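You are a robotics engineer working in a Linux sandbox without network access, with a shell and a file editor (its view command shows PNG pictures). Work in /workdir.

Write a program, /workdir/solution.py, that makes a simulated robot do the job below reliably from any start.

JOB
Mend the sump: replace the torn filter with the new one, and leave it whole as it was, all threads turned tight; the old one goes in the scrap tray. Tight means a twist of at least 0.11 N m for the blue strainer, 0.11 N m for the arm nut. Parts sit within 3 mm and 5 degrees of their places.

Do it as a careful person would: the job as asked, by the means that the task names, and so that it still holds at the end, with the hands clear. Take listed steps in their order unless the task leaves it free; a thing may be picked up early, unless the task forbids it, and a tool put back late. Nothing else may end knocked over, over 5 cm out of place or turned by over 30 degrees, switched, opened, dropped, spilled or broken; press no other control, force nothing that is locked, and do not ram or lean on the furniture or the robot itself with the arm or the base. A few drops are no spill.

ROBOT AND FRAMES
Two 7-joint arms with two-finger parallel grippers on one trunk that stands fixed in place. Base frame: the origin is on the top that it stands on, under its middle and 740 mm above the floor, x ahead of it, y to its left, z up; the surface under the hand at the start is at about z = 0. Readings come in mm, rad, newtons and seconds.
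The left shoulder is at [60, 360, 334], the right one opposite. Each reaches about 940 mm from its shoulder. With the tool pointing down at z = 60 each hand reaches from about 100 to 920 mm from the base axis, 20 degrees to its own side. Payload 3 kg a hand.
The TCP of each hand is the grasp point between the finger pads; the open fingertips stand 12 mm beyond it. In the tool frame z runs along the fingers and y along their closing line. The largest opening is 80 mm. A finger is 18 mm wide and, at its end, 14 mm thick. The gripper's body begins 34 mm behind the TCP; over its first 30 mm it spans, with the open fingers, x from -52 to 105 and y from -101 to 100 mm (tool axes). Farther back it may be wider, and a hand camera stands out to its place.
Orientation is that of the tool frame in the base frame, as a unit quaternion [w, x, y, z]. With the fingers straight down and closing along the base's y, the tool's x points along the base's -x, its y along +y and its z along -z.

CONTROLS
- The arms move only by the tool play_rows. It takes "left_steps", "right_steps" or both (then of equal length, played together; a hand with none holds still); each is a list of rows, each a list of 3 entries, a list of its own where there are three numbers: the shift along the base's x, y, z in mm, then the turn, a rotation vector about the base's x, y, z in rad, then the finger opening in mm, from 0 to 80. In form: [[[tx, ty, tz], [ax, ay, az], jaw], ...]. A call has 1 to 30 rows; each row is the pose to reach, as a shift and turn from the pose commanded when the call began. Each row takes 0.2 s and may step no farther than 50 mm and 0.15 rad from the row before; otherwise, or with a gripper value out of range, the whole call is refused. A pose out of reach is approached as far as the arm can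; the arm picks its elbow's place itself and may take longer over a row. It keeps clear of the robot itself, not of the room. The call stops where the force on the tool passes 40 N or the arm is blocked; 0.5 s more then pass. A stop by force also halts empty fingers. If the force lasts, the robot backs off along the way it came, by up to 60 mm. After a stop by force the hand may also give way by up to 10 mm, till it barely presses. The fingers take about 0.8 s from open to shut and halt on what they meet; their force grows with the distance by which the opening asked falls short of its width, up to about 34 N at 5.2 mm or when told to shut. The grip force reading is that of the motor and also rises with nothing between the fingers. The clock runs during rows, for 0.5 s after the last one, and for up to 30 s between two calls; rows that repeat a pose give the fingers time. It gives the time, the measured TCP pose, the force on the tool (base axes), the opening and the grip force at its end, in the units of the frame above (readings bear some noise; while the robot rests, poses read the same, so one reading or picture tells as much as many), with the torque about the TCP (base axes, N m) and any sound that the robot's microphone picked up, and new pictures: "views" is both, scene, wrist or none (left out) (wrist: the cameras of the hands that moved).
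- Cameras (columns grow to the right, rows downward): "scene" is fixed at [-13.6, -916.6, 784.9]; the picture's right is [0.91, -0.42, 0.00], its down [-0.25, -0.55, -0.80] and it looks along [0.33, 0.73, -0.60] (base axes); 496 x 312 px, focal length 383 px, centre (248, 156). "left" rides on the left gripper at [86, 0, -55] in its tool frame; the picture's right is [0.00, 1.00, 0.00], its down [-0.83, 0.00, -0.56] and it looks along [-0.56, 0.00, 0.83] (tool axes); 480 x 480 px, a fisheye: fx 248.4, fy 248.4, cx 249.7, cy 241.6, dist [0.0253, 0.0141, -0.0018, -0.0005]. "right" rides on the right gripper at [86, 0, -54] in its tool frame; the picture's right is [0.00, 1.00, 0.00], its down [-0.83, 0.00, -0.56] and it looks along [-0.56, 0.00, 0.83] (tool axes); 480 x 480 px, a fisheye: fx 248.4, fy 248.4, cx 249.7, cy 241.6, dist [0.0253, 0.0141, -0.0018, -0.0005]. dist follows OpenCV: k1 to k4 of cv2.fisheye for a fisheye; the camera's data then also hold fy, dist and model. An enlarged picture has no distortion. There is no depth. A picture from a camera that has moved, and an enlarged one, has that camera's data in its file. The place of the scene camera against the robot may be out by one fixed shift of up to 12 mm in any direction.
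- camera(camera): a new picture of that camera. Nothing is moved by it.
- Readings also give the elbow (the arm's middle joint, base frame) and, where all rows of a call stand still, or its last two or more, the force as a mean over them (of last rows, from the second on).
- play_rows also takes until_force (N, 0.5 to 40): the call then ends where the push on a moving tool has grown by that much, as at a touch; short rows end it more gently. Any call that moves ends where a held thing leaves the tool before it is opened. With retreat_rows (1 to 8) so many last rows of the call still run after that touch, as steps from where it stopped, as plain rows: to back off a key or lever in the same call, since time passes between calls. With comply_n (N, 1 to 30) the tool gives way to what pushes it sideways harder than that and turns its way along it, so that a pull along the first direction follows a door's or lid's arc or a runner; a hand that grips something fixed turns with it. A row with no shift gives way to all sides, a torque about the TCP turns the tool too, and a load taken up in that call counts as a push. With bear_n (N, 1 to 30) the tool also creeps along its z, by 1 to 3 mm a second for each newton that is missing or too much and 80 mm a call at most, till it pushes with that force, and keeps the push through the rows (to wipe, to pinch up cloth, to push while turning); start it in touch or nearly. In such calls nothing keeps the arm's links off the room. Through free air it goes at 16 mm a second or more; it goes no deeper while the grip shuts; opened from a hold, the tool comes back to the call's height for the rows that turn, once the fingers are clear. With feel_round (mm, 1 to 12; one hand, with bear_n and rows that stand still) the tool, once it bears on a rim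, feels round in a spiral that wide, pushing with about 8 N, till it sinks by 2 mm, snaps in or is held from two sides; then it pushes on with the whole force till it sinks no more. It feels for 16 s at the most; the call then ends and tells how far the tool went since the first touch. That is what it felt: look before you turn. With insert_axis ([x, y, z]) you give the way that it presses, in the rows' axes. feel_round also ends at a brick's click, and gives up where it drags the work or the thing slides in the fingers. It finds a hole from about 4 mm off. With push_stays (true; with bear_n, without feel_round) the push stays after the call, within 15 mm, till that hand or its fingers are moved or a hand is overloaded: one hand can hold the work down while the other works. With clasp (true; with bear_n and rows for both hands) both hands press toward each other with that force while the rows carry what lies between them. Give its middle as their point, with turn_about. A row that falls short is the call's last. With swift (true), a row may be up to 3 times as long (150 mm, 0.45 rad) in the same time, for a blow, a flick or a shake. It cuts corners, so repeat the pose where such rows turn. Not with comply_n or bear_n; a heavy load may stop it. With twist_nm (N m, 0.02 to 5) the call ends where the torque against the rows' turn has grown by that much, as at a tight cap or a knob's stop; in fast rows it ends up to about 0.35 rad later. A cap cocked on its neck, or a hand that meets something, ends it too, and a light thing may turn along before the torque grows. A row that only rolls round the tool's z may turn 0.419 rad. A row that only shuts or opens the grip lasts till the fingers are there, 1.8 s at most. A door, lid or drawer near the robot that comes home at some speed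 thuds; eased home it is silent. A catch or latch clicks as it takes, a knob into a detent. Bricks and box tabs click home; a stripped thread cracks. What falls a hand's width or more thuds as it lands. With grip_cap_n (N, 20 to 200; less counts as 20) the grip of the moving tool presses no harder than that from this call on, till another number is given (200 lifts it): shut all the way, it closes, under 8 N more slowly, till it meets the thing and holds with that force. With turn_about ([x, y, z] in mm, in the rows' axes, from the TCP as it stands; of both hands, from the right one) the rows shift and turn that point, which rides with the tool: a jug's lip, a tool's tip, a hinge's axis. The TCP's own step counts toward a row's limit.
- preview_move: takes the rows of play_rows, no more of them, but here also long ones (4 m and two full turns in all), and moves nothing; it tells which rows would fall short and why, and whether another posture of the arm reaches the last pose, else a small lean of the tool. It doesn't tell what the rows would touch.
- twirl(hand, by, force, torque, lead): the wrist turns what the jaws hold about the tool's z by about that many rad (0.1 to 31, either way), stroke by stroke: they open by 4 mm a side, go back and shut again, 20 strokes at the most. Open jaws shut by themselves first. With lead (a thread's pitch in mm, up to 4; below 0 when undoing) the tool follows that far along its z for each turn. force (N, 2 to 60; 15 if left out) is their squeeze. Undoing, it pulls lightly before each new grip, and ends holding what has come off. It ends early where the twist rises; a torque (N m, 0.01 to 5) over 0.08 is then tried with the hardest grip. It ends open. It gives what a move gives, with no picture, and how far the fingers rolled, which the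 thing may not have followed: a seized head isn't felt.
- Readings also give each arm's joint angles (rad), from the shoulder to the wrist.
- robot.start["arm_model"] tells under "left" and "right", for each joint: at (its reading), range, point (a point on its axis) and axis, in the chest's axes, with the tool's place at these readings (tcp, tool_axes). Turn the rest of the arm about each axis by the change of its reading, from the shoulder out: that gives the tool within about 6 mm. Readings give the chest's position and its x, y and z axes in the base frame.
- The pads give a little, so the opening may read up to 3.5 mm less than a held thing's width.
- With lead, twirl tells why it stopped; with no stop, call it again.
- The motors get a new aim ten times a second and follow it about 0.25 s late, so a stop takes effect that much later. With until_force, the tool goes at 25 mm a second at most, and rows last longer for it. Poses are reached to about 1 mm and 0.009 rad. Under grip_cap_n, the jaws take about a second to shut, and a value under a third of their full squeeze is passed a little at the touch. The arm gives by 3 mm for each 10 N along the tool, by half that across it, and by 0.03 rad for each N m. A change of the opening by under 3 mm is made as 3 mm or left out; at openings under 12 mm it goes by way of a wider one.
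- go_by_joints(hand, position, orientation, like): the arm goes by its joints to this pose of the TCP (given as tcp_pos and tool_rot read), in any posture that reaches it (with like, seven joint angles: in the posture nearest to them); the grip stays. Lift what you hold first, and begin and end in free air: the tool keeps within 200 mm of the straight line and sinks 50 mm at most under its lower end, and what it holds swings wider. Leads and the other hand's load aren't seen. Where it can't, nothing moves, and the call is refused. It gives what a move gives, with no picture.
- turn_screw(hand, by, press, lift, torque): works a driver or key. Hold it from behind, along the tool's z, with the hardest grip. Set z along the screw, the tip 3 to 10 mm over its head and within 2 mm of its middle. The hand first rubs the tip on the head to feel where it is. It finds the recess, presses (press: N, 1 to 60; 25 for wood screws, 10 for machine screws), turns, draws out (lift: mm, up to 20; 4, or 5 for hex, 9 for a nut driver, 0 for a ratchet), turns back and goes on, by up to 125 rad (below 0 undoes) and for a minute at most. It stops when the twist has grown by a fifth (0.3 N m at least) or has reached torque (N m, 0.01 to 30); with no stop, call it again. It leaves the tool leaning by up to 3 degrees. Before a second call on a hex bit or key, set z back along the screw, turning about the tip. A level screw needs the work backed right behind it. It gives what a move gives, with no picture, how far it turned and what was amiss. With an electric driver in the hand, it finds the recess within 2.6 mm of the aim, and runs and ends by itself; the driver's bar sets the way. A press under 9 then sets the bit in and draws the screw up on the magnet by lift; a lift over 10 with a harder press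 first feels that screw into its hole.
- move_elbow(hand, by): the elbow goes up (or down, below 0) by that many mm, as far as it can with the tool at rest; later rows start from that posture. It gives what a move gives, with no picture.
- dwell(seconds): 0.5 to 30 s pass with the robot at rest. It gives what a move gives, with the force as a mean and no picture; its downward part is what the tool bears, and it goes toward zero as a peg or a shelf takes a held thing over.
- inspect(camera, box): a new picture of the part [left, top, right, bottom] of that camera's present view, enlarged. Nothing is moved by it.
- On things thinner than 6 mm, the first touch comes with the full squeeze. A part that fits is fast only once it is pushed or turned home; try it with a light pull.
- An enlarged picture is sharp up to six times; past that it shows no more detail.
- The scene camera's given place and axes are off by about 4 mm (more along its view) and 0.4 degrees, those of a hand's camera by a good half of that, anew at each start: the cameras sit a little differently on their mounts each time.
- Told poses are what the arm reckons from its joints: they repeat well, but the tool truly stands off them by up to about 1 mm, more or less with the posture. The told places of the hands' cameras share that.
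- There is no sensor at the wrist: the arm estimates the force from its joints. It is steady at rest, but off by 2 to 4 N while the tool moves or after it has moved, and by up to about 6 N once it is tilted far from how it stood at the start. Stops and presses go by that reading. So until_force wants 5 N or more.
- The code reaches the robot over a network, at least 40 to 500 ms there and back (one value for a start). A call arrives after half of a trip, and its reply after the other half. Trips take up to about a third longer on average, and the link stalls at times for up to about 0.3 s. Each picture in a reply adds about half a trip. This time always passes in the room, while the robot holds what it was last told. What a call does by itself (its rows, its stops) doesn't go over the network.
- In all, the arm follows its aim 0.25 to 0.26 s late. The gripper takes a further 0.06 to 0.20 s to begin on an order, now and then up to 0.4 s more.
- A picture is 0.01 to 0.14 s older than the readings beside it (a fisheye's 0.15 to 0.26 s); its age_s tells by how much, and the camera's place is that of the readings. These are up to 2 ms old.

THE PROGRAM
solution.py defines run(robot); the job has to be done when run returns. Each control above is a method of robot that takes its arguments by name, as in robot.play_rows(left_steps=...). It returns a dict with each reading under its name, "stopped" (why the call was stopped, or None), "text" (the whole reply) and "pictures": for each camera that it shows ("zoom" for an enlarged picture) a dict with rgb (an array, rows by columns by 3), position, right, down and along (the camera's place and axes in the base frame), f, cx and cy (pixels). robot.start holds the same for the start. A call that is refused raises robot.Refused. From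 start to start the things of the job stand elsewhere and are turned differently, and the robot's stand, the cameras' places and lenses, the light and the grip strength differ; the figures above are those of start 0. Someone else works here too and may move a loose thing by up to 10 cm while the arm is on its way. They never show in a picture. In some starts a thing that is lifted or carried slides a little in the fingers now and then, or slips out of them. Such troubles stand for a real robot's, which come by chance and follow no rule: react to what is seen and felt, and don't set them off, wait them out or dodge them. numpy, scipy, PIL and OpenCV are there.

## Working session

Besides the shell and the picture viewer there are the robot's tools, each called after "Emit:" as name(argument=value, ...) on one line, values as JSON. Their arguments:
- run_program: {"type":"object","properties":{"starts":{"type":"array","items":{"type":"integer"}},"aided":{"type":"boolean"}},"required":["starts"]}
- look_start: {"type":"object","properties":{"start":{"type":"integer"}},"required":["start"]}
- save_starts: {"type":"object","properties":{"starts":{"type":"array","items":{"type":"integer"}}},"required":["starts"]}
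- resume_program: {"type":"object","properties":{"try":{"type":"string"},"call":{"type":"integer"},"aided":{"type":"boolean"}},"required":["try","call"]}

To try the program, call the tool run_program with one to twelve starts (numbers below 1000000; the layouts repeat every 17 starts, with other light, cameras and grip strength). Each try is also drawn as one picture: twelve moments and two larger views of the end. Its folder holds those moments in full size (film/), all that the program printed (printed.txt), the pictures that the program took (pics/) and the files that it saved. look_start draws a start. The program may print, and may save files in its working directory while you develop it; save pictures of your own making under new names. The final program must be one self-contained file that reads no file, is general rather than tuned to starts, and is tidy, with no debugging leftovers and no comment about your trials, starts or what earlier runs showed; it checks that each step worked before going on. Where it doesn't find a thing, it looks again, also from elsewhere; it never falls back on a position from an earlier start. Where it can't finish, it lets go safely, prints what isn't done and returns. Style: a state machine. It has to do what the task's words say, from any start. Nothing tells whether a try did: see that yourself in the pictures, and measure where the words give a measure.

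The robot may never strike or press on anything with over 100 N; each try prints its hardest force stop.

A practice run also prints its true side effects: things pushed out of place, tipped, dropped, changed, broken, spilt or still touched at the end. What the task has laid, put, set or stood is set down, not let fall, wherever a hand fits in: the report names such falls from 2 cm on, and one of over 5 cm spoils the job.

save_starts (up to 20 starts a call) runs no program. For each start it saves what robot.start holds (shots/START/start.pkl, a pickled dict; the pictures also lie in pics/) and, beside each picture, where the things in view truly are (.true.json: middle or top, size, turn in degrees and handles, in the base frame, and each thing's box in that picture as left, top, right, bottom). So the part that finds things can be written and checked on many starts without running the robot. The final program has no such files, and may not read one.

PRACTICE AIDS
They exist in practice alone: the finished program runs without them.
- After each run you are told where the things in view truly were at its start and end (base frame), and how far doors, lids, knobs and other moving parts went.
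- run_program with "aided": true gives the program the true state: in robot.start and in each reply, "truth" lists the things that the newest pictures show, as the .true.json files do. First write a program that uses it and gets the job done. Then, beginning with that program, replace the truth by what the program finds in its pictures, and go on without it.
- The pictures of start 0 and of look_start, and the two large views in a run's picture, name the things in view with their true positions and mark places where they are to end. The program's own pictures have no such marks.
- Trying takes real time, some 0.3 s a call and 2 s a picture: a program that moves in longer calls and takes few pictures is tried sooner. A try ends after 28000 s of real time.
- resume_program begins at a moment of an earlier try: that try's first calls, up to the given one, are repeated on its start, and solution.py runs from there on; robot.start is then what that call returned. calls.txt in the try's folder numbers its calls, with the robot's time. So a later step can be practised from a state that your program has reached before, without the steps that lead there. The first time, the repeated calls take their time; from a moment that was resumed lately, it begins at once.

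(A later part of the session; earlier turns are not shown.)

```bash
cd /workdir && cat src/f_scout.py
```

```text
# ---------------------------------------------------------------------------------------------
# Getting about and finding things
# ---------------------------------------------------------------------------------------------

def quality_needed(distance):
    """How well a fit must do to be taken for a thing, this far from where the thing is expected."""
    return 0.9 if distance < 6 else 1.28 if distance < 130 else 1.42


def perches(views, thing, others, near, tries=360, count=30):
    """Poses round near, however askew, in which the thing lies on the others and looks as the views do."""
    fields, heights = [edge_field(view, others) for view in views], relief(others)
    steps = np.arange(-132, 133, 6.0)
    places = np.stack(np.meshgrid(near[0] + steps, near[1] + steps), -1).reshape(-1, 2)
    random, found = np.random.default_rng(), []
    for k in range(tries):
        askew = flat(0, 0, 0, random.uniform(0, 360)) @ pose(turn=random.normal(0, 0.3, 3))
        turned = thing.resting(askew @ thing.rests[k % len(thing.rests)])
        body = apply(turned, random.permutation(thing.cloud)[:100])
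        levels = (heights[cells(places[:, None] + body[:, :2])] - body[:, 2]).max(1)
        shifts = np.concatenate([np.c_[places, np.maximum(levels - sunk, 0)] for sunk in (2, 16)])
        scores = sum(edge_scores(view, field, thing.shape, turned, shifts) for view, field in zip(views, fields))
        found.append((scores.max(), pose(shifts[np.argmax(scores)]) @ turned))
    return [where for _, where in sorted(found, key=lambda entry: -entry[0])[:count]]


def find_askew(views, thing, others, near, guesses):
    """The pose in which the thing, any way up, explains most in the views, and the share of its edges that show."""
    def fit(start):
        where, share, _ = fit_edges(views, thing.shape, start, others, ANY_WAY, reaches=FROM_AFAR[3:])
        count = sum(len(shown_edges(view, thing.shape, where, others)[0]) for view in views)
        return (share - 0.4) * math.sqrt(count), where, share

    fits = sorted(map(fit, guesses + perches(views, thing, others, near)), key=lambda entry: -entry[0])[:4]
    fits += [fit(where @ flip) for _, where, _ in fits for flip in thing.flips()]
    _, where, share = max(fits, key=lambda entry: entry[0])
    return where @ thing.flips()[1] if thing.reversible and lean_of(where) > 90 else where, share


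class Scout:
    def __init__(self, robot):
        self.robot = robot
        self.things = make_things()
        self.sump, self.tray = self.things["sump"], self.things["scrap tray"]
        self.arms = [Arm(robot, "right", -115), Arm(robot, "left", 30)]
        self.bench = Bench(self.things, self.arms)

    # -- getting about

    def go(self, arm, target, then=None):
        """Take the tool to target or to just above it, from where it must be able to go on to then."""
        for way in self.bench.routes(arm, target)[:4]:
            if arm.in_reach(way + ([] if then is None else arm.path(way[-1], then))):
                arm.follow(way)
                return
        self.bench.barred.append((arm, target if then is None else then))
        raise NoWay(f"there is no clear way for the {arm.side} hand")

    def straighten(self, arm):
        """Bring the hand aloft in front of its shoulder, with the elbow up."""
        if not arm.resting:
            self.go(arm, arm.aloft(0))
        if arm.is_twisted():
            self.bench.barred = [entry for entry in self.bench.barred if entry[0] is not arm]
        if arm.resting or arm.is_twisted():
            arm.resting = False
            arm.swing(0)

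    def retire(self, arm):
        if not arm.resting:
            self.straighten(arm)
            arm.swing(arm.rest_bearing)
            arm.resting = True

    def travel(self, arm, target, then=None):
        """Like go, with the other arm out of the way."""
        for other in self.arms:
            if other is not arm:
                self.retire(other)
        if arm.resting or (arm.is_twisted() and not arm.held and gap(arm.aim, target) > 60):
            self.straighten(arm)
        self.go(arm, target, then)

    def visit(self, arm, tool):
        """Take the empty hand to a viewpoint. Returns whether there is a way to it."""
        if self.bench.is_barred(arm, tool):
            return False
        try:
            self.travel(arm, tool)
        except NoWay:
            return False
        return True

    def viewpoint(self, arm, point, roll, z):
        """A tool pose over the point, or as near to it as is easy for the arm."""
        bearing, distance = arm.bearing(point)
        point = arm.at_bearing(bearing, np.clip(distance, 350, 660), z)
        return tool_pose(point, arm.easy_yaw(point) + roll * arm.mirror)

    def lookouts(self, arm):
        """High poses from which the hand's camera overlooks the table."""
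        places = ((0, 360, 0), (-50, 430, -90), (-25, 520, -180), (35, 420, 35), (-65, 520, -65))
        return [tool_pose(arm.at_bearing(arm.mirror * bearing, distance, 380), arm.mirror * yaw)
                for bearing, distance, yaw in places]

    def handiest(self, point):
        """The arm that looks at this point most easily; one that is out already goes first."""
        def cost(arm):
            tool = self.viewpoint(arm, point, 0, 230)
            return arm.strain(tool) + np.linalg.norm(tool[:2, 3] - point[:2]) / 100 + 0.5 * arm.resting

        return min(self.arms, key=cost)

    # -- the sump

    def sump_with_parts(self, *without):
        parts = [thing for thing in self.bench.in_sump() if thing not in (self.sump, *without)]
        return joined([(self.sump.shape, np.eye(4))] + [(part.shape, part.in_sump()) for part in parts])

    def note_sump(self, where):
        self.sump.pose = where
        for thing in self.things.values():
            if thing.seated:
                thing.pose = where @ thing.in_sump()

    def fit_sump(self, views, start, load=(), **options):
        """Fit the sump with the parts that are fast in it; the spray arm is free to turn."""
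        spray_arm = self.things["spray arm"]
        fixed = [thing for thing in self.bench.in_sump() if thing is not spray_arm]
        others = self.bench.placed(*fixed) + list(load)
        return fit_edges(views, self.sump_with_parts(spray_arm), start, others, **options)

    def measure_sump(self, arm):
        """Look at the sump from all round, to learn its pose and how this arm's camera sits."""
        views, fits, guess = [], [], self.sump.pose
        for roll in (90, 30, -30, -90):
            self.travel(arm, self.viewpoint(arm, guess[:3, 3], roll, 230))
            views.append(arm.photograph())
        for start in (guess, guess @ flat(0, 0, 0, 180)):
            self.note_sump(start)
            fits.append(self.fit_sump(views, start, mount=arm.mount, reaches=FROM_AFAR))
        where, share, mount = max(fits, key=lambda fit: fit[1])
        if share < 0.68:
            self.sump.pose = None
            raise Trouble("the sump doesn't look as it should")
        arm.sump, arm.mount = where, mount
        self.note_sump(where)
        for view in views:
            view.remount(mount)
            self.study(view, arm)

    # -- loose things

    def in_tray(self, where, thing):
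        if self.tray.pose is None:
            return False
        x, y, _ = apply(inverse(self.tray.pose) @ where, thing.middle)
        return abs(x) < 60 and abs(y) < 50

    def locate(self, view, thing, near, span, load=(), any_way_up=False):
        """Search the table within span of near for the thing. Returns whether it was found."""
        before = thing.last if thing.pose is None else thing.pose
        search = Search([view], thing, self.bench.placed(thing) + list(load), self.tray.shape)
        rests = thing.rests if any_way_up or thing.fell else [thing.rest_near(before)]
        fits = [fit for rest in rests for fit in search.on_table(near, span, rest)]
        if thing.pose is not None:
            fits += [search.judge(thing.pose), search.judge(thing.pose, reaches=FROM_AFAR)]
        found = []
        for quality, where in fits:
            distance = math.inf if before is None else gap(where, before)
            if thing.fell:
                distance = max(distance, 10)
            elif before is not None and abs(lean_of(where) - lean_of(before)) > 20:
                quality, distance = quality - 0.15, max(distance, 10)
            if quality > quality_needed(distance) and self.bench.is_table(where[:3, 3], thing.radius + 15):
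                turned = 0 if before is None else angle_between(thing.motion(before, where), np.eye(4))
                found.append((quality - turned / 3600, where))
        if found:
            where = max(found, key=lambda fit: fit[0])[1]
            level = TRAY_FLOOR * (thing is not self.tray and self.in_tray(where, thing))
            thing.pose, thing.perched = lifted(where, level - thing.shape.bottom(where)), False
        return bool(found)

    def confirm(self, view, thing):
        """Whether the view shows the thing where it is thought to be. A perched one's pose is bettered."""
        where, share, _ = fit_edges([view], thing.shape, thing.pose, self.bench.placed(thing), NEARLY_THERE,
                                    reaches=(6, 5, 4, 3, 2.5))
        if share < 0.5 or gap(where, thing.pose) > 5:
            return False
        if thing.perched:
            thing.pose = where
        return True

    def study(self, view, arm):
        """Note what the view shows of bare table, of missing things and of things that were moved."""
        self.bench.note_table(view)
        if self.sump.pose is None:
            whole = Thing("whole sump", self.sump_with_parts(), "any")
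            if self.locate(view, whole, view.eye, 600):
                self.note_sump(whole.pose)
        for thing in list(self.things.values())[::-1]:
            if thing is self.sump or thing is arm.held or thing.seated:
                continue
            if thing.pose is not None:
                if is_gone(view, thing, view.hidden_by(self.bench.placed(thing) + arm.load())):
                    self.locate(view, thing, thing.pose[:3, 3], 130, arm.load())
            elif thing.last is None or not self.locate(view, thing, thing.last[:3, 3], 250, arm.load()):
                self.locate(view, thing, view.eye, 600, arm.load())

    def look(self, arm):
        view = arm.photograph()
        self.study(view, arm)
        return view

    def is_located(self, thing):
        return self.bench.lies_free(thing) if thing.fell else thing.pose is not None

    def examine(self, thing, near, least_share=0.68):
        """Look round near from up to three sides. Returns whether it is then known how the thing lies."""
        arm, views = self.handiest(near[:3, 3]), []
        for roll in (0, 90, -90):
            if not self.is_located(thing) and self.visit(arm, self.viewpoint(arm, near[:3, 3], roll, 250)):
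                views.append(self.look(arm))
        if self.is_located(thing) or not (thing.fell and views):
            return self.is_located(thing)
        seat = self.sump.pose @ lifted(thing.seat, thing.thread)
        guesses = [seat] if thing.pose is None else [seat, thing.pose]
        where, share = find_askew(views, thing, self.bench.placed(thing), near[:3, 3], guesses)
        if share < least_share:
            thing.pose = None
            return False
        off = thing.motion(seat, where)
        x, y, z = apply(where, thing.middle) - apply(seat, thing.middle)
        thing.seated = math.hypot(x, y) < 3 and -thing.thread - 5 < z < 5 and angle_between(off, np.eye(4)) < 6
        thing.pose, thing.perched, thing.undone = where, not thing.seated, np.clip(thing.thread + z, 0, thing.thread)
        self.note_sump(self.sump.pose)
        return True

    def find(self, thing):
        """Look for the thing where it was last, then from high over the table, then on other things."""
        if thing.last is not None and self.examine(thing, thing.last):
            return
        for arm in self.arms:
            for lookout in self.lookouts(arm):
                if self.visit(arm, lookout):
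                    self.look(arm)
                if thing.pose is not None and self.examine(thing, thing.pose):
                    return
        hosts = [other.pose for other in self.things.values() if other.pose is not None and other.radius > 70]
        if not (thing.fell and any(self.examine(thing, near, 0.56) for near in [thing.last] + hosts[::-1])):
            raise Trouble(f"the {thing.name} is nowhere to be seen")

    def sight(self, arm, thing):
        """Find a loose thing anew from close by; it may have been moved."""
        view = self.look(arm)
        if thing.perched:
            found = self.confirm(view, thing)
        else:
            found = (self.locate(view, thing, thing.pose[:3, 3], 160, arm.load(), any_way_up=True)
                     and self.is_located(thing))
        if not found:
            thing.lose(thing.pose, fell=thing is not self.tray)
            raise Trouble(f"the {thing.name} isn't where it was")
        thing.fell = False
```

```bash
cd /workdir && cat src/g_fitter.py src/h_job.py
```

```text
# ---------------------------------------------------------------------------------------------
# Taking, screwing and putting
# ---------------------------------------------------------------------------------------------

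HAND_OVER = 0.45            # what setting a thing down for a better stance costs
MEETING_POINT = (340, 0, 450)   # where the hands pass a thing in the air
STOP_TWIST = 0.35           # N m; the wrist's own friction may pass for this much
MORE_TWIST = 0.15           # N m; what has to come on top of it at a true stop
PROBES = [(radius * math.cos(angle), radius * math.sin(angle))      # offsets tried at a seat's rim
          for radius, count in ((0, 2), (1.6, 6), (3.2, 8))
          for angle in np.linspace(0, math.tau, count, endpoint=False)]


def most_upright(thing, grip):
    """The thing as upright as it can be set on the table from this grip."""
    tilts = np.arange(-55, 36)
    ups = -np.c_[np.sin(np.radians(tilts)), np.zeros(len(tilts)), np.cos(np.radians(tilts))]
    clear = ((hand_points(grip.opening) @ ups.T).min(0)
             > (apply(grip.pose, thing.shape.corners) @ ups.T).min(0) + 1.2)
    uprightness = ups @ grip.pose[:3, 2]
    tilt = tilts[np.argmax((uprightness if thing.round and not thing.reversible else abs(uprightness)) + 10 * clear)]
    return thing.resting(tool_pose((0, 0, 0), 0, tilt) @ grip.pose)


class Fitter(Scout):
    def __init__(self, robot):
        super().__init__(robot)
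        self.kept_free = []     # a place for handing things over

    # -- taking

    def doubt(self, thing):
        """Have the thing looked for anew, unless it is known to be in the sump."""
        if thing.fell or not thing.seated:
            thing.lose(thing.pose, fell=True)

    def stances(self, thing, where, grips, in_sump):
        """For each arm and each of the grips, the best stance at where."""
        heights = self.bench.heights(thing, *(self.bench.in_sump() if in_sump else ()))
        return [self.bench.stance(arm, thing, grip, where, heights, in_sump)
                for arm in self.arms for grip in grips]

    def plan(self, thing, goal, in_sump):
        """The stance in which to take the thing, and the one for its goal if it must change hands."""
        grips = thing.grips_now()
        self.bench.slope, self.bench.corner = None, thing.pose[:3, 3]
        gives = None if goal is None else self.stances(thing, goal, grips, in_sump)
        for self.bench.slope in SLOPES:
            takes = self.stances(thing, thing.pose, grips, thing.seated)
            if any(take.tool is not None for take in takes):
                break
        for take in takes:
            take.cost += 0.3 * (not take.grip.for_sump) + thing.tipped(most_upright(thing, take.grip)) / 50
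        gives = gives or takes
        take, give = min(zip(takes, gives), key=lambda pair: pair[0].cost + pair[1].cost)
        best_take, best_give = (min(options, key=lambda s: s.cost) for options in (takes, gives))
        if best_take.tool is None:
            self.doubt(thing)
        if best_take.tool is None or best_give.tool is None:
            self.bench.barred.clear()
            raise Trouble(f"no hand can get at the {thing.name} or its place")
        if take.cost + give.cost > best_take.cost + best_give.cost + HAND_OVER:
            return best_take, best_give
        return take, None

    def approach(self, thing, goal, in_sump):
        """Bring an open hand over the thing. Returns the plan for it."""
        for _ in range(4):
            take, give = self.plan(thing, goal, in_sump)
            arm, planned = take.arm, thing.pose
            arm.jaw = take.grip.opening
            if thing.seated:
                take.tool = arm.sump @ inverse(self.sump.pose) @ take.tool
                self.travel(arm, lifted(take.tool, 45), take.tool)
                return take, give
            for height in (110, 40):
                self.travel(arm, lifted(take.tool, height), take.tool)
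                self.sight(arm, thing)
                tool = thing.motion(planned, thing.pose) @ take.tool
                if gap(tool, take.tool) > 12 or angle_between(tool, take.tool) > 10:
                    break
            else:
                take.tool = tool
                return take, give
        raise Trouble(f"the {thing.name} doesn't stay where it was seen")

    def grasp(self, thing, take):
        """Come down round the thing and shut the fingers on it."""
        arm, z = take.arm, take.tool[2, 3]
        arm.settle(lifted(take.tool, min(thing.shape.top(thing.pose) + 21, arm.aim[2, 3]) - z))
        if arm.feel(z) and arm.tool[2, 3] > z + 2.5:
            raise Trouble(f"the fingers met something on their way down to the {thing.name}")
        arm.shut_on(thing, take.grip)
        if take.grip.askew:
            view, turns = arm.photograph(), range(-60, 61, 15)
            starts = [about(arm.tool[:3, 3], flat(0, 0, 0, turn)) @ thing.pose for turn in turns]
            where = max((fit_edges([view], thing.shape, start) for start in starts), key=lambda fit: fit[1])[0]
            arm.grip = replace(arm.grip, pose=inverse(arm.tool) @ where)
        elif not thing.seated:
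            where, share = seen_in_hand(arm.photograph(), arm)
            if share < 0.35 or gap(where, arm.carried()) > 8:
                raise Trouble(f"the {thing.name} isn't between the fingers as it should be")

    def lift_out(self, arm):
        """Draw the held thing straight up, clear of what it stood in."""
        thing, z = arm.held, arm.aim[2, 3]
        rise = 12.0
        if thing.seated or thing.perched:
            rise = np.clip(self.sump.shape.top(self.sump.pose) + 8 - thing.pose[2, 3], 12, thing.entry + 40)
        if arm.feel(z + rise, force=20):
            arm.feel(z)
            raise Trouble(f"the {thing.name} doesn't come free")
        thing.lose(thing.pose)
        self.bench.slope = None

    def fetch(self, thing, goal=None, in_sump=False):
        """Get the thing into a hand that can take it to goal; returns that arm."""
        for _ in range(3):
            take, give = self.approach(thing, goal, in_sump)
            arm = take.arm
            try:
                self.grasp(thing, take)
            except Trouble:
                arm.held = None
                self.doubt(thing)
                raise
            if thing.seated and thing.pitch:
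                self.unscrew(arm)
            self.lift_out(arm)
            if give is None:
                return arm
            self.set_down(arm, self.bench.spot(thing, thing.rests[0], [take, give], arm.aim[:3, 3]))
        raise Trouble(f"the {thing.name} can't be handed over")

    # -- holding

    def check_grip(self, arm):
        """See how the held thing sits in the fingers; it may have slid. Returns the view."""
        view, thing, before = self.look(arm), arm.held, arm.carried()
        where, share = seen_in_hand(view, arm)
        shift, turned = apply(where, thing.middle) - apply(before, thing.middle), angle_between(where, before)
        if share > 0.4:
            arm.grip = replace(arm.grip, pose=inverse(arm.tool) @ (where if turned > 3 else pose(shift) @ before))
            if turned > 7 or np.linalg.norm(shift) > 8:
                raise Trouble(f"the {thing.name} has slid in the fingers")
        return view

    def withdraw(self, arm):
        """Open the fingers and draw them up clear of what they held."""
        if arm.opening > 3:
            arm.open(max(arm.jaw, arm.opening + 14))
        if arm.feel(arm.aim[2, 3] + 32, force=12):
            raise Trouble(f"the {arm.side} hand caught on something")

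    # -- threads

    def stroke_yaws(self, arm, thing):
        """The tool's yaws between which it can turn the thing in the sump."""
        if thing.seat_yaws:
            return [yaw_of(arm.sump) + yaw for yaw in thing.seat_yaws]
        easy = arm.easy_yaw(apply(arm.sump, thing.seat[:3, 3]))
        return easy - 90, easy + 90

    def stroke_to(self, arm, end):
        """The turn in degrees from the tool's yaw to the first (0) or last (1) yaw of a stroke."""
        yaws = self.stroke_yaws(arm, arm.held)
        return yaws[end] - np.mean(yaws) - wrapped(yaw_of(arm.aim) - np.mean(yaws))

    def new_grip(self, arm, end):
        """Let go of a threaded part, turn to one end of the stroke and take it again."""
        thing, turn = arm.held, self.stroke_to(arm, end)
        grip = thing.grips[0]
        self.note_sump(self.sump.pose)
        arm.open(grip.width + 12)
        arm.spin(turn)
        arm.move(tool_pose((arm.sump @ thing.in_sump() @ inverse(grip.pose))[:3, 3], yaw_of(arm.aim)))
        arm.shut_on(thing, grip)

    def on_thread(self, arm):
        """Whether the held part withstands a light pull."""
        start = arm.aim
        if not arm.feel(start[2, 3] + 8, force=9):
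            return False
        arm.move(start)
        return True

    def unscrew(self, arm):
        """Turn the held part back stroke by stroke, till it comes free."""
        thing = arm.held
        thing.fitted = False
        for _ in range(8 + 3 * round(thing.thread / thing.pitch)):
            stroke = self.stroke_to(arm, 1)
            arm.spin(stroke)
            thing.undone = min(thing.undone + thing.pitch * stroke / 360, thing.thread)
            if not self.on_thread(arm):
                return
            self.new_grip(arm, 0)
        raise Trouble(f"the {thing.name} doesn't come off its thread")

    def screw_in(self, arm):
        """Turn the held part down its thread till it stops, or till the full grip slips on it."""
        thing, left = arm.held, arm.held.thread
        axis = apply(arm.sump, thing.seat[:3, 3])
        for _ in range(10 + 3 * round(thing.thread / thing.pitch)):
            stroke = self.stroke_to(arm, 0)
            turned = arm.screw(stroke, axis, thing.pitch, STOP_TWIST)
            left += thing.pitch * turned / 360
            thing.undone = max(left, 0.0)
            if not thing.seated and not self.on_thread(arm):
                thing.fell = True
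                raise Trouble(f"the {thing.name} didn't take its thread")
            thing.seated = True
            self.note_sump(self.sump.pose)
            stopped = left < thing.pitch and turned - stroke > 15 and arm.screw(-15, axis, 0, MORE_TWIST) > -9
            if stopped or left < -1.5 * thing.pitch:
                thing.undone = 0.0
                return
            self.new_grip(arm, 1)
        raise Trouble(f"the {thing.name} jams on its thread")

    # -- putting

    def set_down(self, arm, where):
        """Set the held thing on the table or in the tray, and see how it has come to rest."""
        thing, level = arm.held, arm.held.shape.bottom(where)
        tool = self.bench.stance(arm, thing, arm.grip, where, self.bench.heights()).tool
        if tool is None:
            raise Trouble(f"the {arm.side} hand can't get the {thing.name} to its place")
        self.travel(arm, tool, tool)
        self.check_grip(arm)
        z = arm.tool[2, 3] + level - thing.shape.bottom(arm.carried())
        if self.bench.headroom(apply(lifted(tool, z - tool[2, 3]), arm.body()), self.bench.heights()) < -5:
            raise Trouble(f"the place for the {thing.name} is no longer free")
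        if not arm.feel(z - 20, slow=30) or arm.tool[2, 3] > z + 10:
            self.bench.bare[disc(where[:3, 3], 40)] = False
            raise Trouble(f"the {thing.name} didn't come to stand")
        self.note_rest(thing, arm.carried(), level)
        arm.open(arm.opening + 13)
        room = apply(arm.tool, arm.body())[:, 2].min() - level
        arm.feel(arm.aim[2, 3] - np.clip(room, 1, 4), force=5)      # strips off what clings to a pad
        self.withdraw(arm)
        self.travel(arm, lifted(tool, 60))
        self.sight(arm, thing)

    def note_rest(self, thing, where, level):
        """The thing is let go at where; it will settle upright unless it leans far."""
        thing.fell = lean_of(where) > 10
        x, y, _ = apply(where, thing.middle)
        thing.pose = where if thing.fell else flat(x, y, level, yaw_of(where))

    def put_aside(self, arm):
        """Set the held thing on a free spot, as upright as the grip allows."""
        rest = most_upright(arm.held, arm.grip)
        near = arm.aim[:3, 3] if arm.held.tipped(rest) < 14 else MIDDLE
        self.set_down(arm, self.bench.spot(arm.held, rest, [Stance(arm, arm.grip)], near, self.kept_free))

    def pass_over(self, giver, taker):
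        """Pass the held thing to the other hand, which takes it from the far side; both end aloft."""
        thing = giver.held
        self.travel(giver, giver.aloft(0))
        self.check_grip(giver)
        giver.move(tool_pose(MEETING_POINT, -90 * giver.mirror, 90))
        self.straighten(taker)
        facing = tool_pose(MEETING_POINT, -90 * taker.mirror, 90)

        def awkwardness(grip):
            tool = giver.carried() @ inverse(grip.pose)
            return angle_between(tool, facing) + abs(abs(tool[2, 3] - giver.tool[2, 3]) - 110) / 10

        grip = min(thing.grips, key=awkwardness)
        taker.jaw, back = grip.opening, pose((0, 0, -70))
        taker.move(giver.carried() @ inverse(grip.pose) @ back)
        where, share, _ = fit_edges([taker.photograph()], thing.shape, giver.carried(), (), NEARLY_THERE,
                                    reaches=FROM_AFAR)
        tool = (where if share > 0.5 else giver.carried()) @ inverse(grip.pose)
        if taker.play(taker.path(taker.aim, tool, 5), until_force=7):
            taker.move(tool @ back)
            raise Trouble(f"the fingers met something on their way to the {thing.name}")
        taker.shut_on(thing, grip)
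        giver.open(giver.grip.opening)
        giver.move(giver.aim @ back, 20)
        for arm in (giver, taker):
            arm.move(arm.aloft(0))

    def line_up(self, arm, place):
        """The tool pose that puts the held part at this place in the sump, by one picture of both."""
        view = self.check_grip(arm)
        sump, share, _ = self.fit_sump([view], arm.sump, arm.load(), freedom=NEARLY_LEVEL, reaches=(4, 3, 2.5))
        error = (apply(sump, place[:3, 3] + [0, 0, arm.held.entry]) - apply(arm.sump, place[:3, 3])) * [1, 1, 0]
        if share < 0.4 or np.linalg.norm(error) > 4:
            error = np.zeros(3)
        return pose(error) @ arm.sump @ place @ inverse(arm.grip.pose)

    def insert(self, arm):
        """Lower the held part into its seat, or on to the start of its thread."""
        thing = arm.held
        yaw = thing.seat_yaws[0] if thing.seat_yaws else 0
        if thing.pitch:
            yaw = self.stroke_yaws(arm, thing)[1] - yaw_of(arm.sump)
        place, entry = lifted(thing.seat @ flat(0, 0, 0, yaw), thing.thread), thing.entry - thing.thread
        tool = arm.sump @ place @ inverse(arm.grip.pose)
        self.travel(arm, tool, tool)
        for x, y in PROBES:
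            if x == y == 0:
                tool = self.line_up(arm, place)
            z = tool[2, 3]
            if arm.aim[2, 3] > z + entry + 12:
                arm.move(lifted(tool, arm.aim[2, 3] - z))
                if arm.feel(z + entry + 5):
                    break
            arm.settle(pose((x, y, entry + 5)) @ tool)
            if arm.feel(z - 7) and abs(arm.tool[2, 3] - z) < 3:
                thing.undone = thing.thread
                return
            if arm.feel(z + entry + 5, force=15):
                break
        raise Trouble(f"the {thing.name} doesn't go into its seat")


# ---------------------------------------------------------------------------------------------
# The job
# ---------------------------------------------------------------------------------------------

class State(Enum):
    SURVEY = "look the bench over"
    FIND = "find the {}"
    TAKE_OFF = "take the {} off the sump"
    SET_RIGHT = "set the {} upright on the table"
    TURN_OVER = "turn the {} over"
    SCRAP = "put the {} in the scrap tray"
    PUT_IN = "put the {} in its place"
    CHECK = "check the work"
    RECOVER = "free the hands"
    DONE = "rest"


ORDER = ("torn filter", "filter", "steel screen", "blue strainer", "spray arm", "arm nut")
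MOST_VISITS = {State.FIND: 6, State.CHECK: 4, State.RECOVER: 60}    # to one state with one thing
USUAL_VISITS = 15


class Job(Fitter):
    def __init__(self, robot):
        super().__init__(robot)
        self.parts = [self.things[name] for name in ORDER]
        self.checked = False

    def next_state(self):
        """What is to be done next, as things stand, and with which thing."""
        if not self.kept_free:
            return State.SURVEY, None
        for thing in (self.tray, *self.parts):
            if thing.pose is None:
                return State.FIND, thing
        torn, *_, spray_arm, nut = self.parts
        torn.fitted = self.in_tray(torn.pose, torn) and not torn.perched
        to_do = [part for part in self.parts if not part.fitted]
        if not to_do:
            return State.DONE if self.checked else State.CHECK, None
        self.checked, due = False, to_do[0]
        scrap = due is torn
        covering = [part for part in self.parts[self.parts.index(due) + 1:] if part.seated]
        perched = [part for part in self.parts if part.perched]
        if perched:
            overhead = [spray_arm] if spray_arm.seated and not nut.seated else []
            due = max(perched + overhead, key=lambda part: apply(part.pose, part.middle)[2])
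            if due.seated:
                return State.TAKE_OFF, due
        elif covering and (due.seated or not scrap):
            return State.TAKE_OFF, covering[-1]
        if not (due.round or due.is_upright()):
            return State.TURN_OVER, due
        if due.perched or not due.is_upright():
            return State.SET_RIGHT, due
        return State.SCRAP if scrap else State.PUT_IN, due

    def survey(self, _):
        if not self.bench.bare.any():
            for arm in self.arms:
                self.study(View(self.robot.start["pictures"][arm.side], arm), arm)
        for arm, lookout in zip(self.arms, (0, 1)):
            if arm.sump is None:
                self.travel(arm, self.lookouts(arm)[lookout])
                self.look(arm)
                if self.sump.pose is None:
                    self.find(self.sump)
                self.measure_sump(arm)
        for thing in (self.tray, self.things["filter"]):
            if thing.pose is None:
                self.find(thing)
        both = [Stance(arm, thing.grips[0]) for arm in self.arms]
        self.kept_free = [self.bench.spot(thing, thing.rests[0], both, self.sump.pose[:3, 3])[:3, 3]]

    def clear_away(self, thing):
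        self.put_aside(self.fetch(thing))

    def turn_over(self, thing):
        giver = self.fetch(thing)
        taker, = (arm for arm in self.arms if arm is not giver)
        self.pass_over(giver, taker)
        self.put_aside(taker)

    def scrap(self, thing):
        arm = self.fetch(thing, lifted(self.tray.pose, TRAY_FLOOR))
        for _ in range(3):
            where = lifted(self.tray.pose, TRAY_FLOOR)
            tool = self.bench.stance(arm, thing, arm.grip, where, self.bench.heights()).tool
            if tool is None:
                break
            self.travel(arm, lifted(tool, 110), tool)
            self.sight(arm, self.tray)
            if gap(self.tray.pose, where) < 15:
                self.set_down(arm, lifted(self.tray.pose, TRAY_FLOOR))
                return
        raise Trouble(f"the {arm.side} hand doesn't get to the scrap tray")

    def put_in(self, thing):
        arm = self.fetch(thing, self.sump.pose @ thing.seat, in_sump=True)
        self.insert(arm)
        if thing.pitch:
            self.screw_in(arm)
        thing.seated, thing.fell = True, False
        self.note_sump(self.sump.pose)
        self.withdraw(arm)
        self.travel(arm, lifted(arm.aim, 30))
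        if not self.confirm(self.look(arm), thing):
            thing.lose(thing.pose, fell=True)
            raise Trouble(f"the {thing.name} hasn't stayed in its seat")
        thing.fitted = True

    def check(self, _):
        """See that the torn filter lies in the tray and the outer parts sit, and clear the hands away."""
        arm, torn = self.handiest(self.tray.pose[:3, 3]), self.parts[0]
        self.travel(arm, self.viewpoint(arm, self.tray.pose[:3, 3], 0, 200))
        self.sight(arm, self.tray)
        self.sight(arm, torn)
        arm, views = self.handiest(self.sump.pose[:3, 3]), []
        for roll in (60, -60):
            self.travel(arm, self.viewpoint(arm, self.sump.pose[:3, 3], roll, 230))
            views.append(self.look(arm))
        for part in self.parts[2:]:
            part.fitted = any(self.confirm(view, part) for view in views)
        for arm in self.arms:
            self.retire(arm)
        self.checked = True

    def recover(self, _):
        """Let go of what stands on something, set down what is carried, and lift the hands clear."""
        self.bench.slope = None
        for arm in self.arms:
            carried = arm.held if arm.held and arm.held.pose is None else None
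            if carried and not arm.feel(arm.aim[2, 3] + 25, force=20):
                self.put_aside(arm)
            elif carried or arm.aim[2, 3] < 200:
                if carried:
                    carried.lose(arm.carried(), fell=True)
                self.withdraw(arm)

    def work(self, state, thing):
        """Do the work of this state. Returns the next state and its thing."""
        steps = {State.SURVEY: self.survey, State.FIND: self.find, State.TAKE_OFF: self.clear_away,
                 State.SET_RIGHT: self.clear_away, State.TURN_OVER: self.turn_over, State.SCRAP: self.scrap,
                 State.PUT_IN: self.put_in, State.CHECK: self.check, State.RECOVER: self.recover}
        try:
            steps[state](thing)
        except (Trouble, self.robot.Refused) as trouble:
            print(f"Trouble: {trouble}.")
            return State.RECOVER, None
        return self.next_state()

    def give_up(self, state, thing):
        print(f"Giving up: can't {state.value.format(thing and thing.name)}.")
        for arm in self.arms:
            try:
                if arm.held and arm.held.pose is None:
                    arm.feel(0)
                if arm.held:
                    self.withdraw(arm)
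                self.retire(arm)
            except (Trouble, self.robot.Refused) as trouble:
                print(f"Trouble: {trouble}.")
        print("Not in place:", ", ".join(part.name for part in self.parts if not part.fitted) or "nothing")


def run(robot):
    job, visits = Job(robot), Counter()
    state, thing = job.next_state()
    while state is not State.DONE:
        visits[state, thing] += 1
        if visits[state, thing] > MOST_VISITS.get(state, USUAL_VISITS):
            job.give_up(state, thing)
            return
        state, thing = job.work(state, thing)
    print("The sump is mended.")
```

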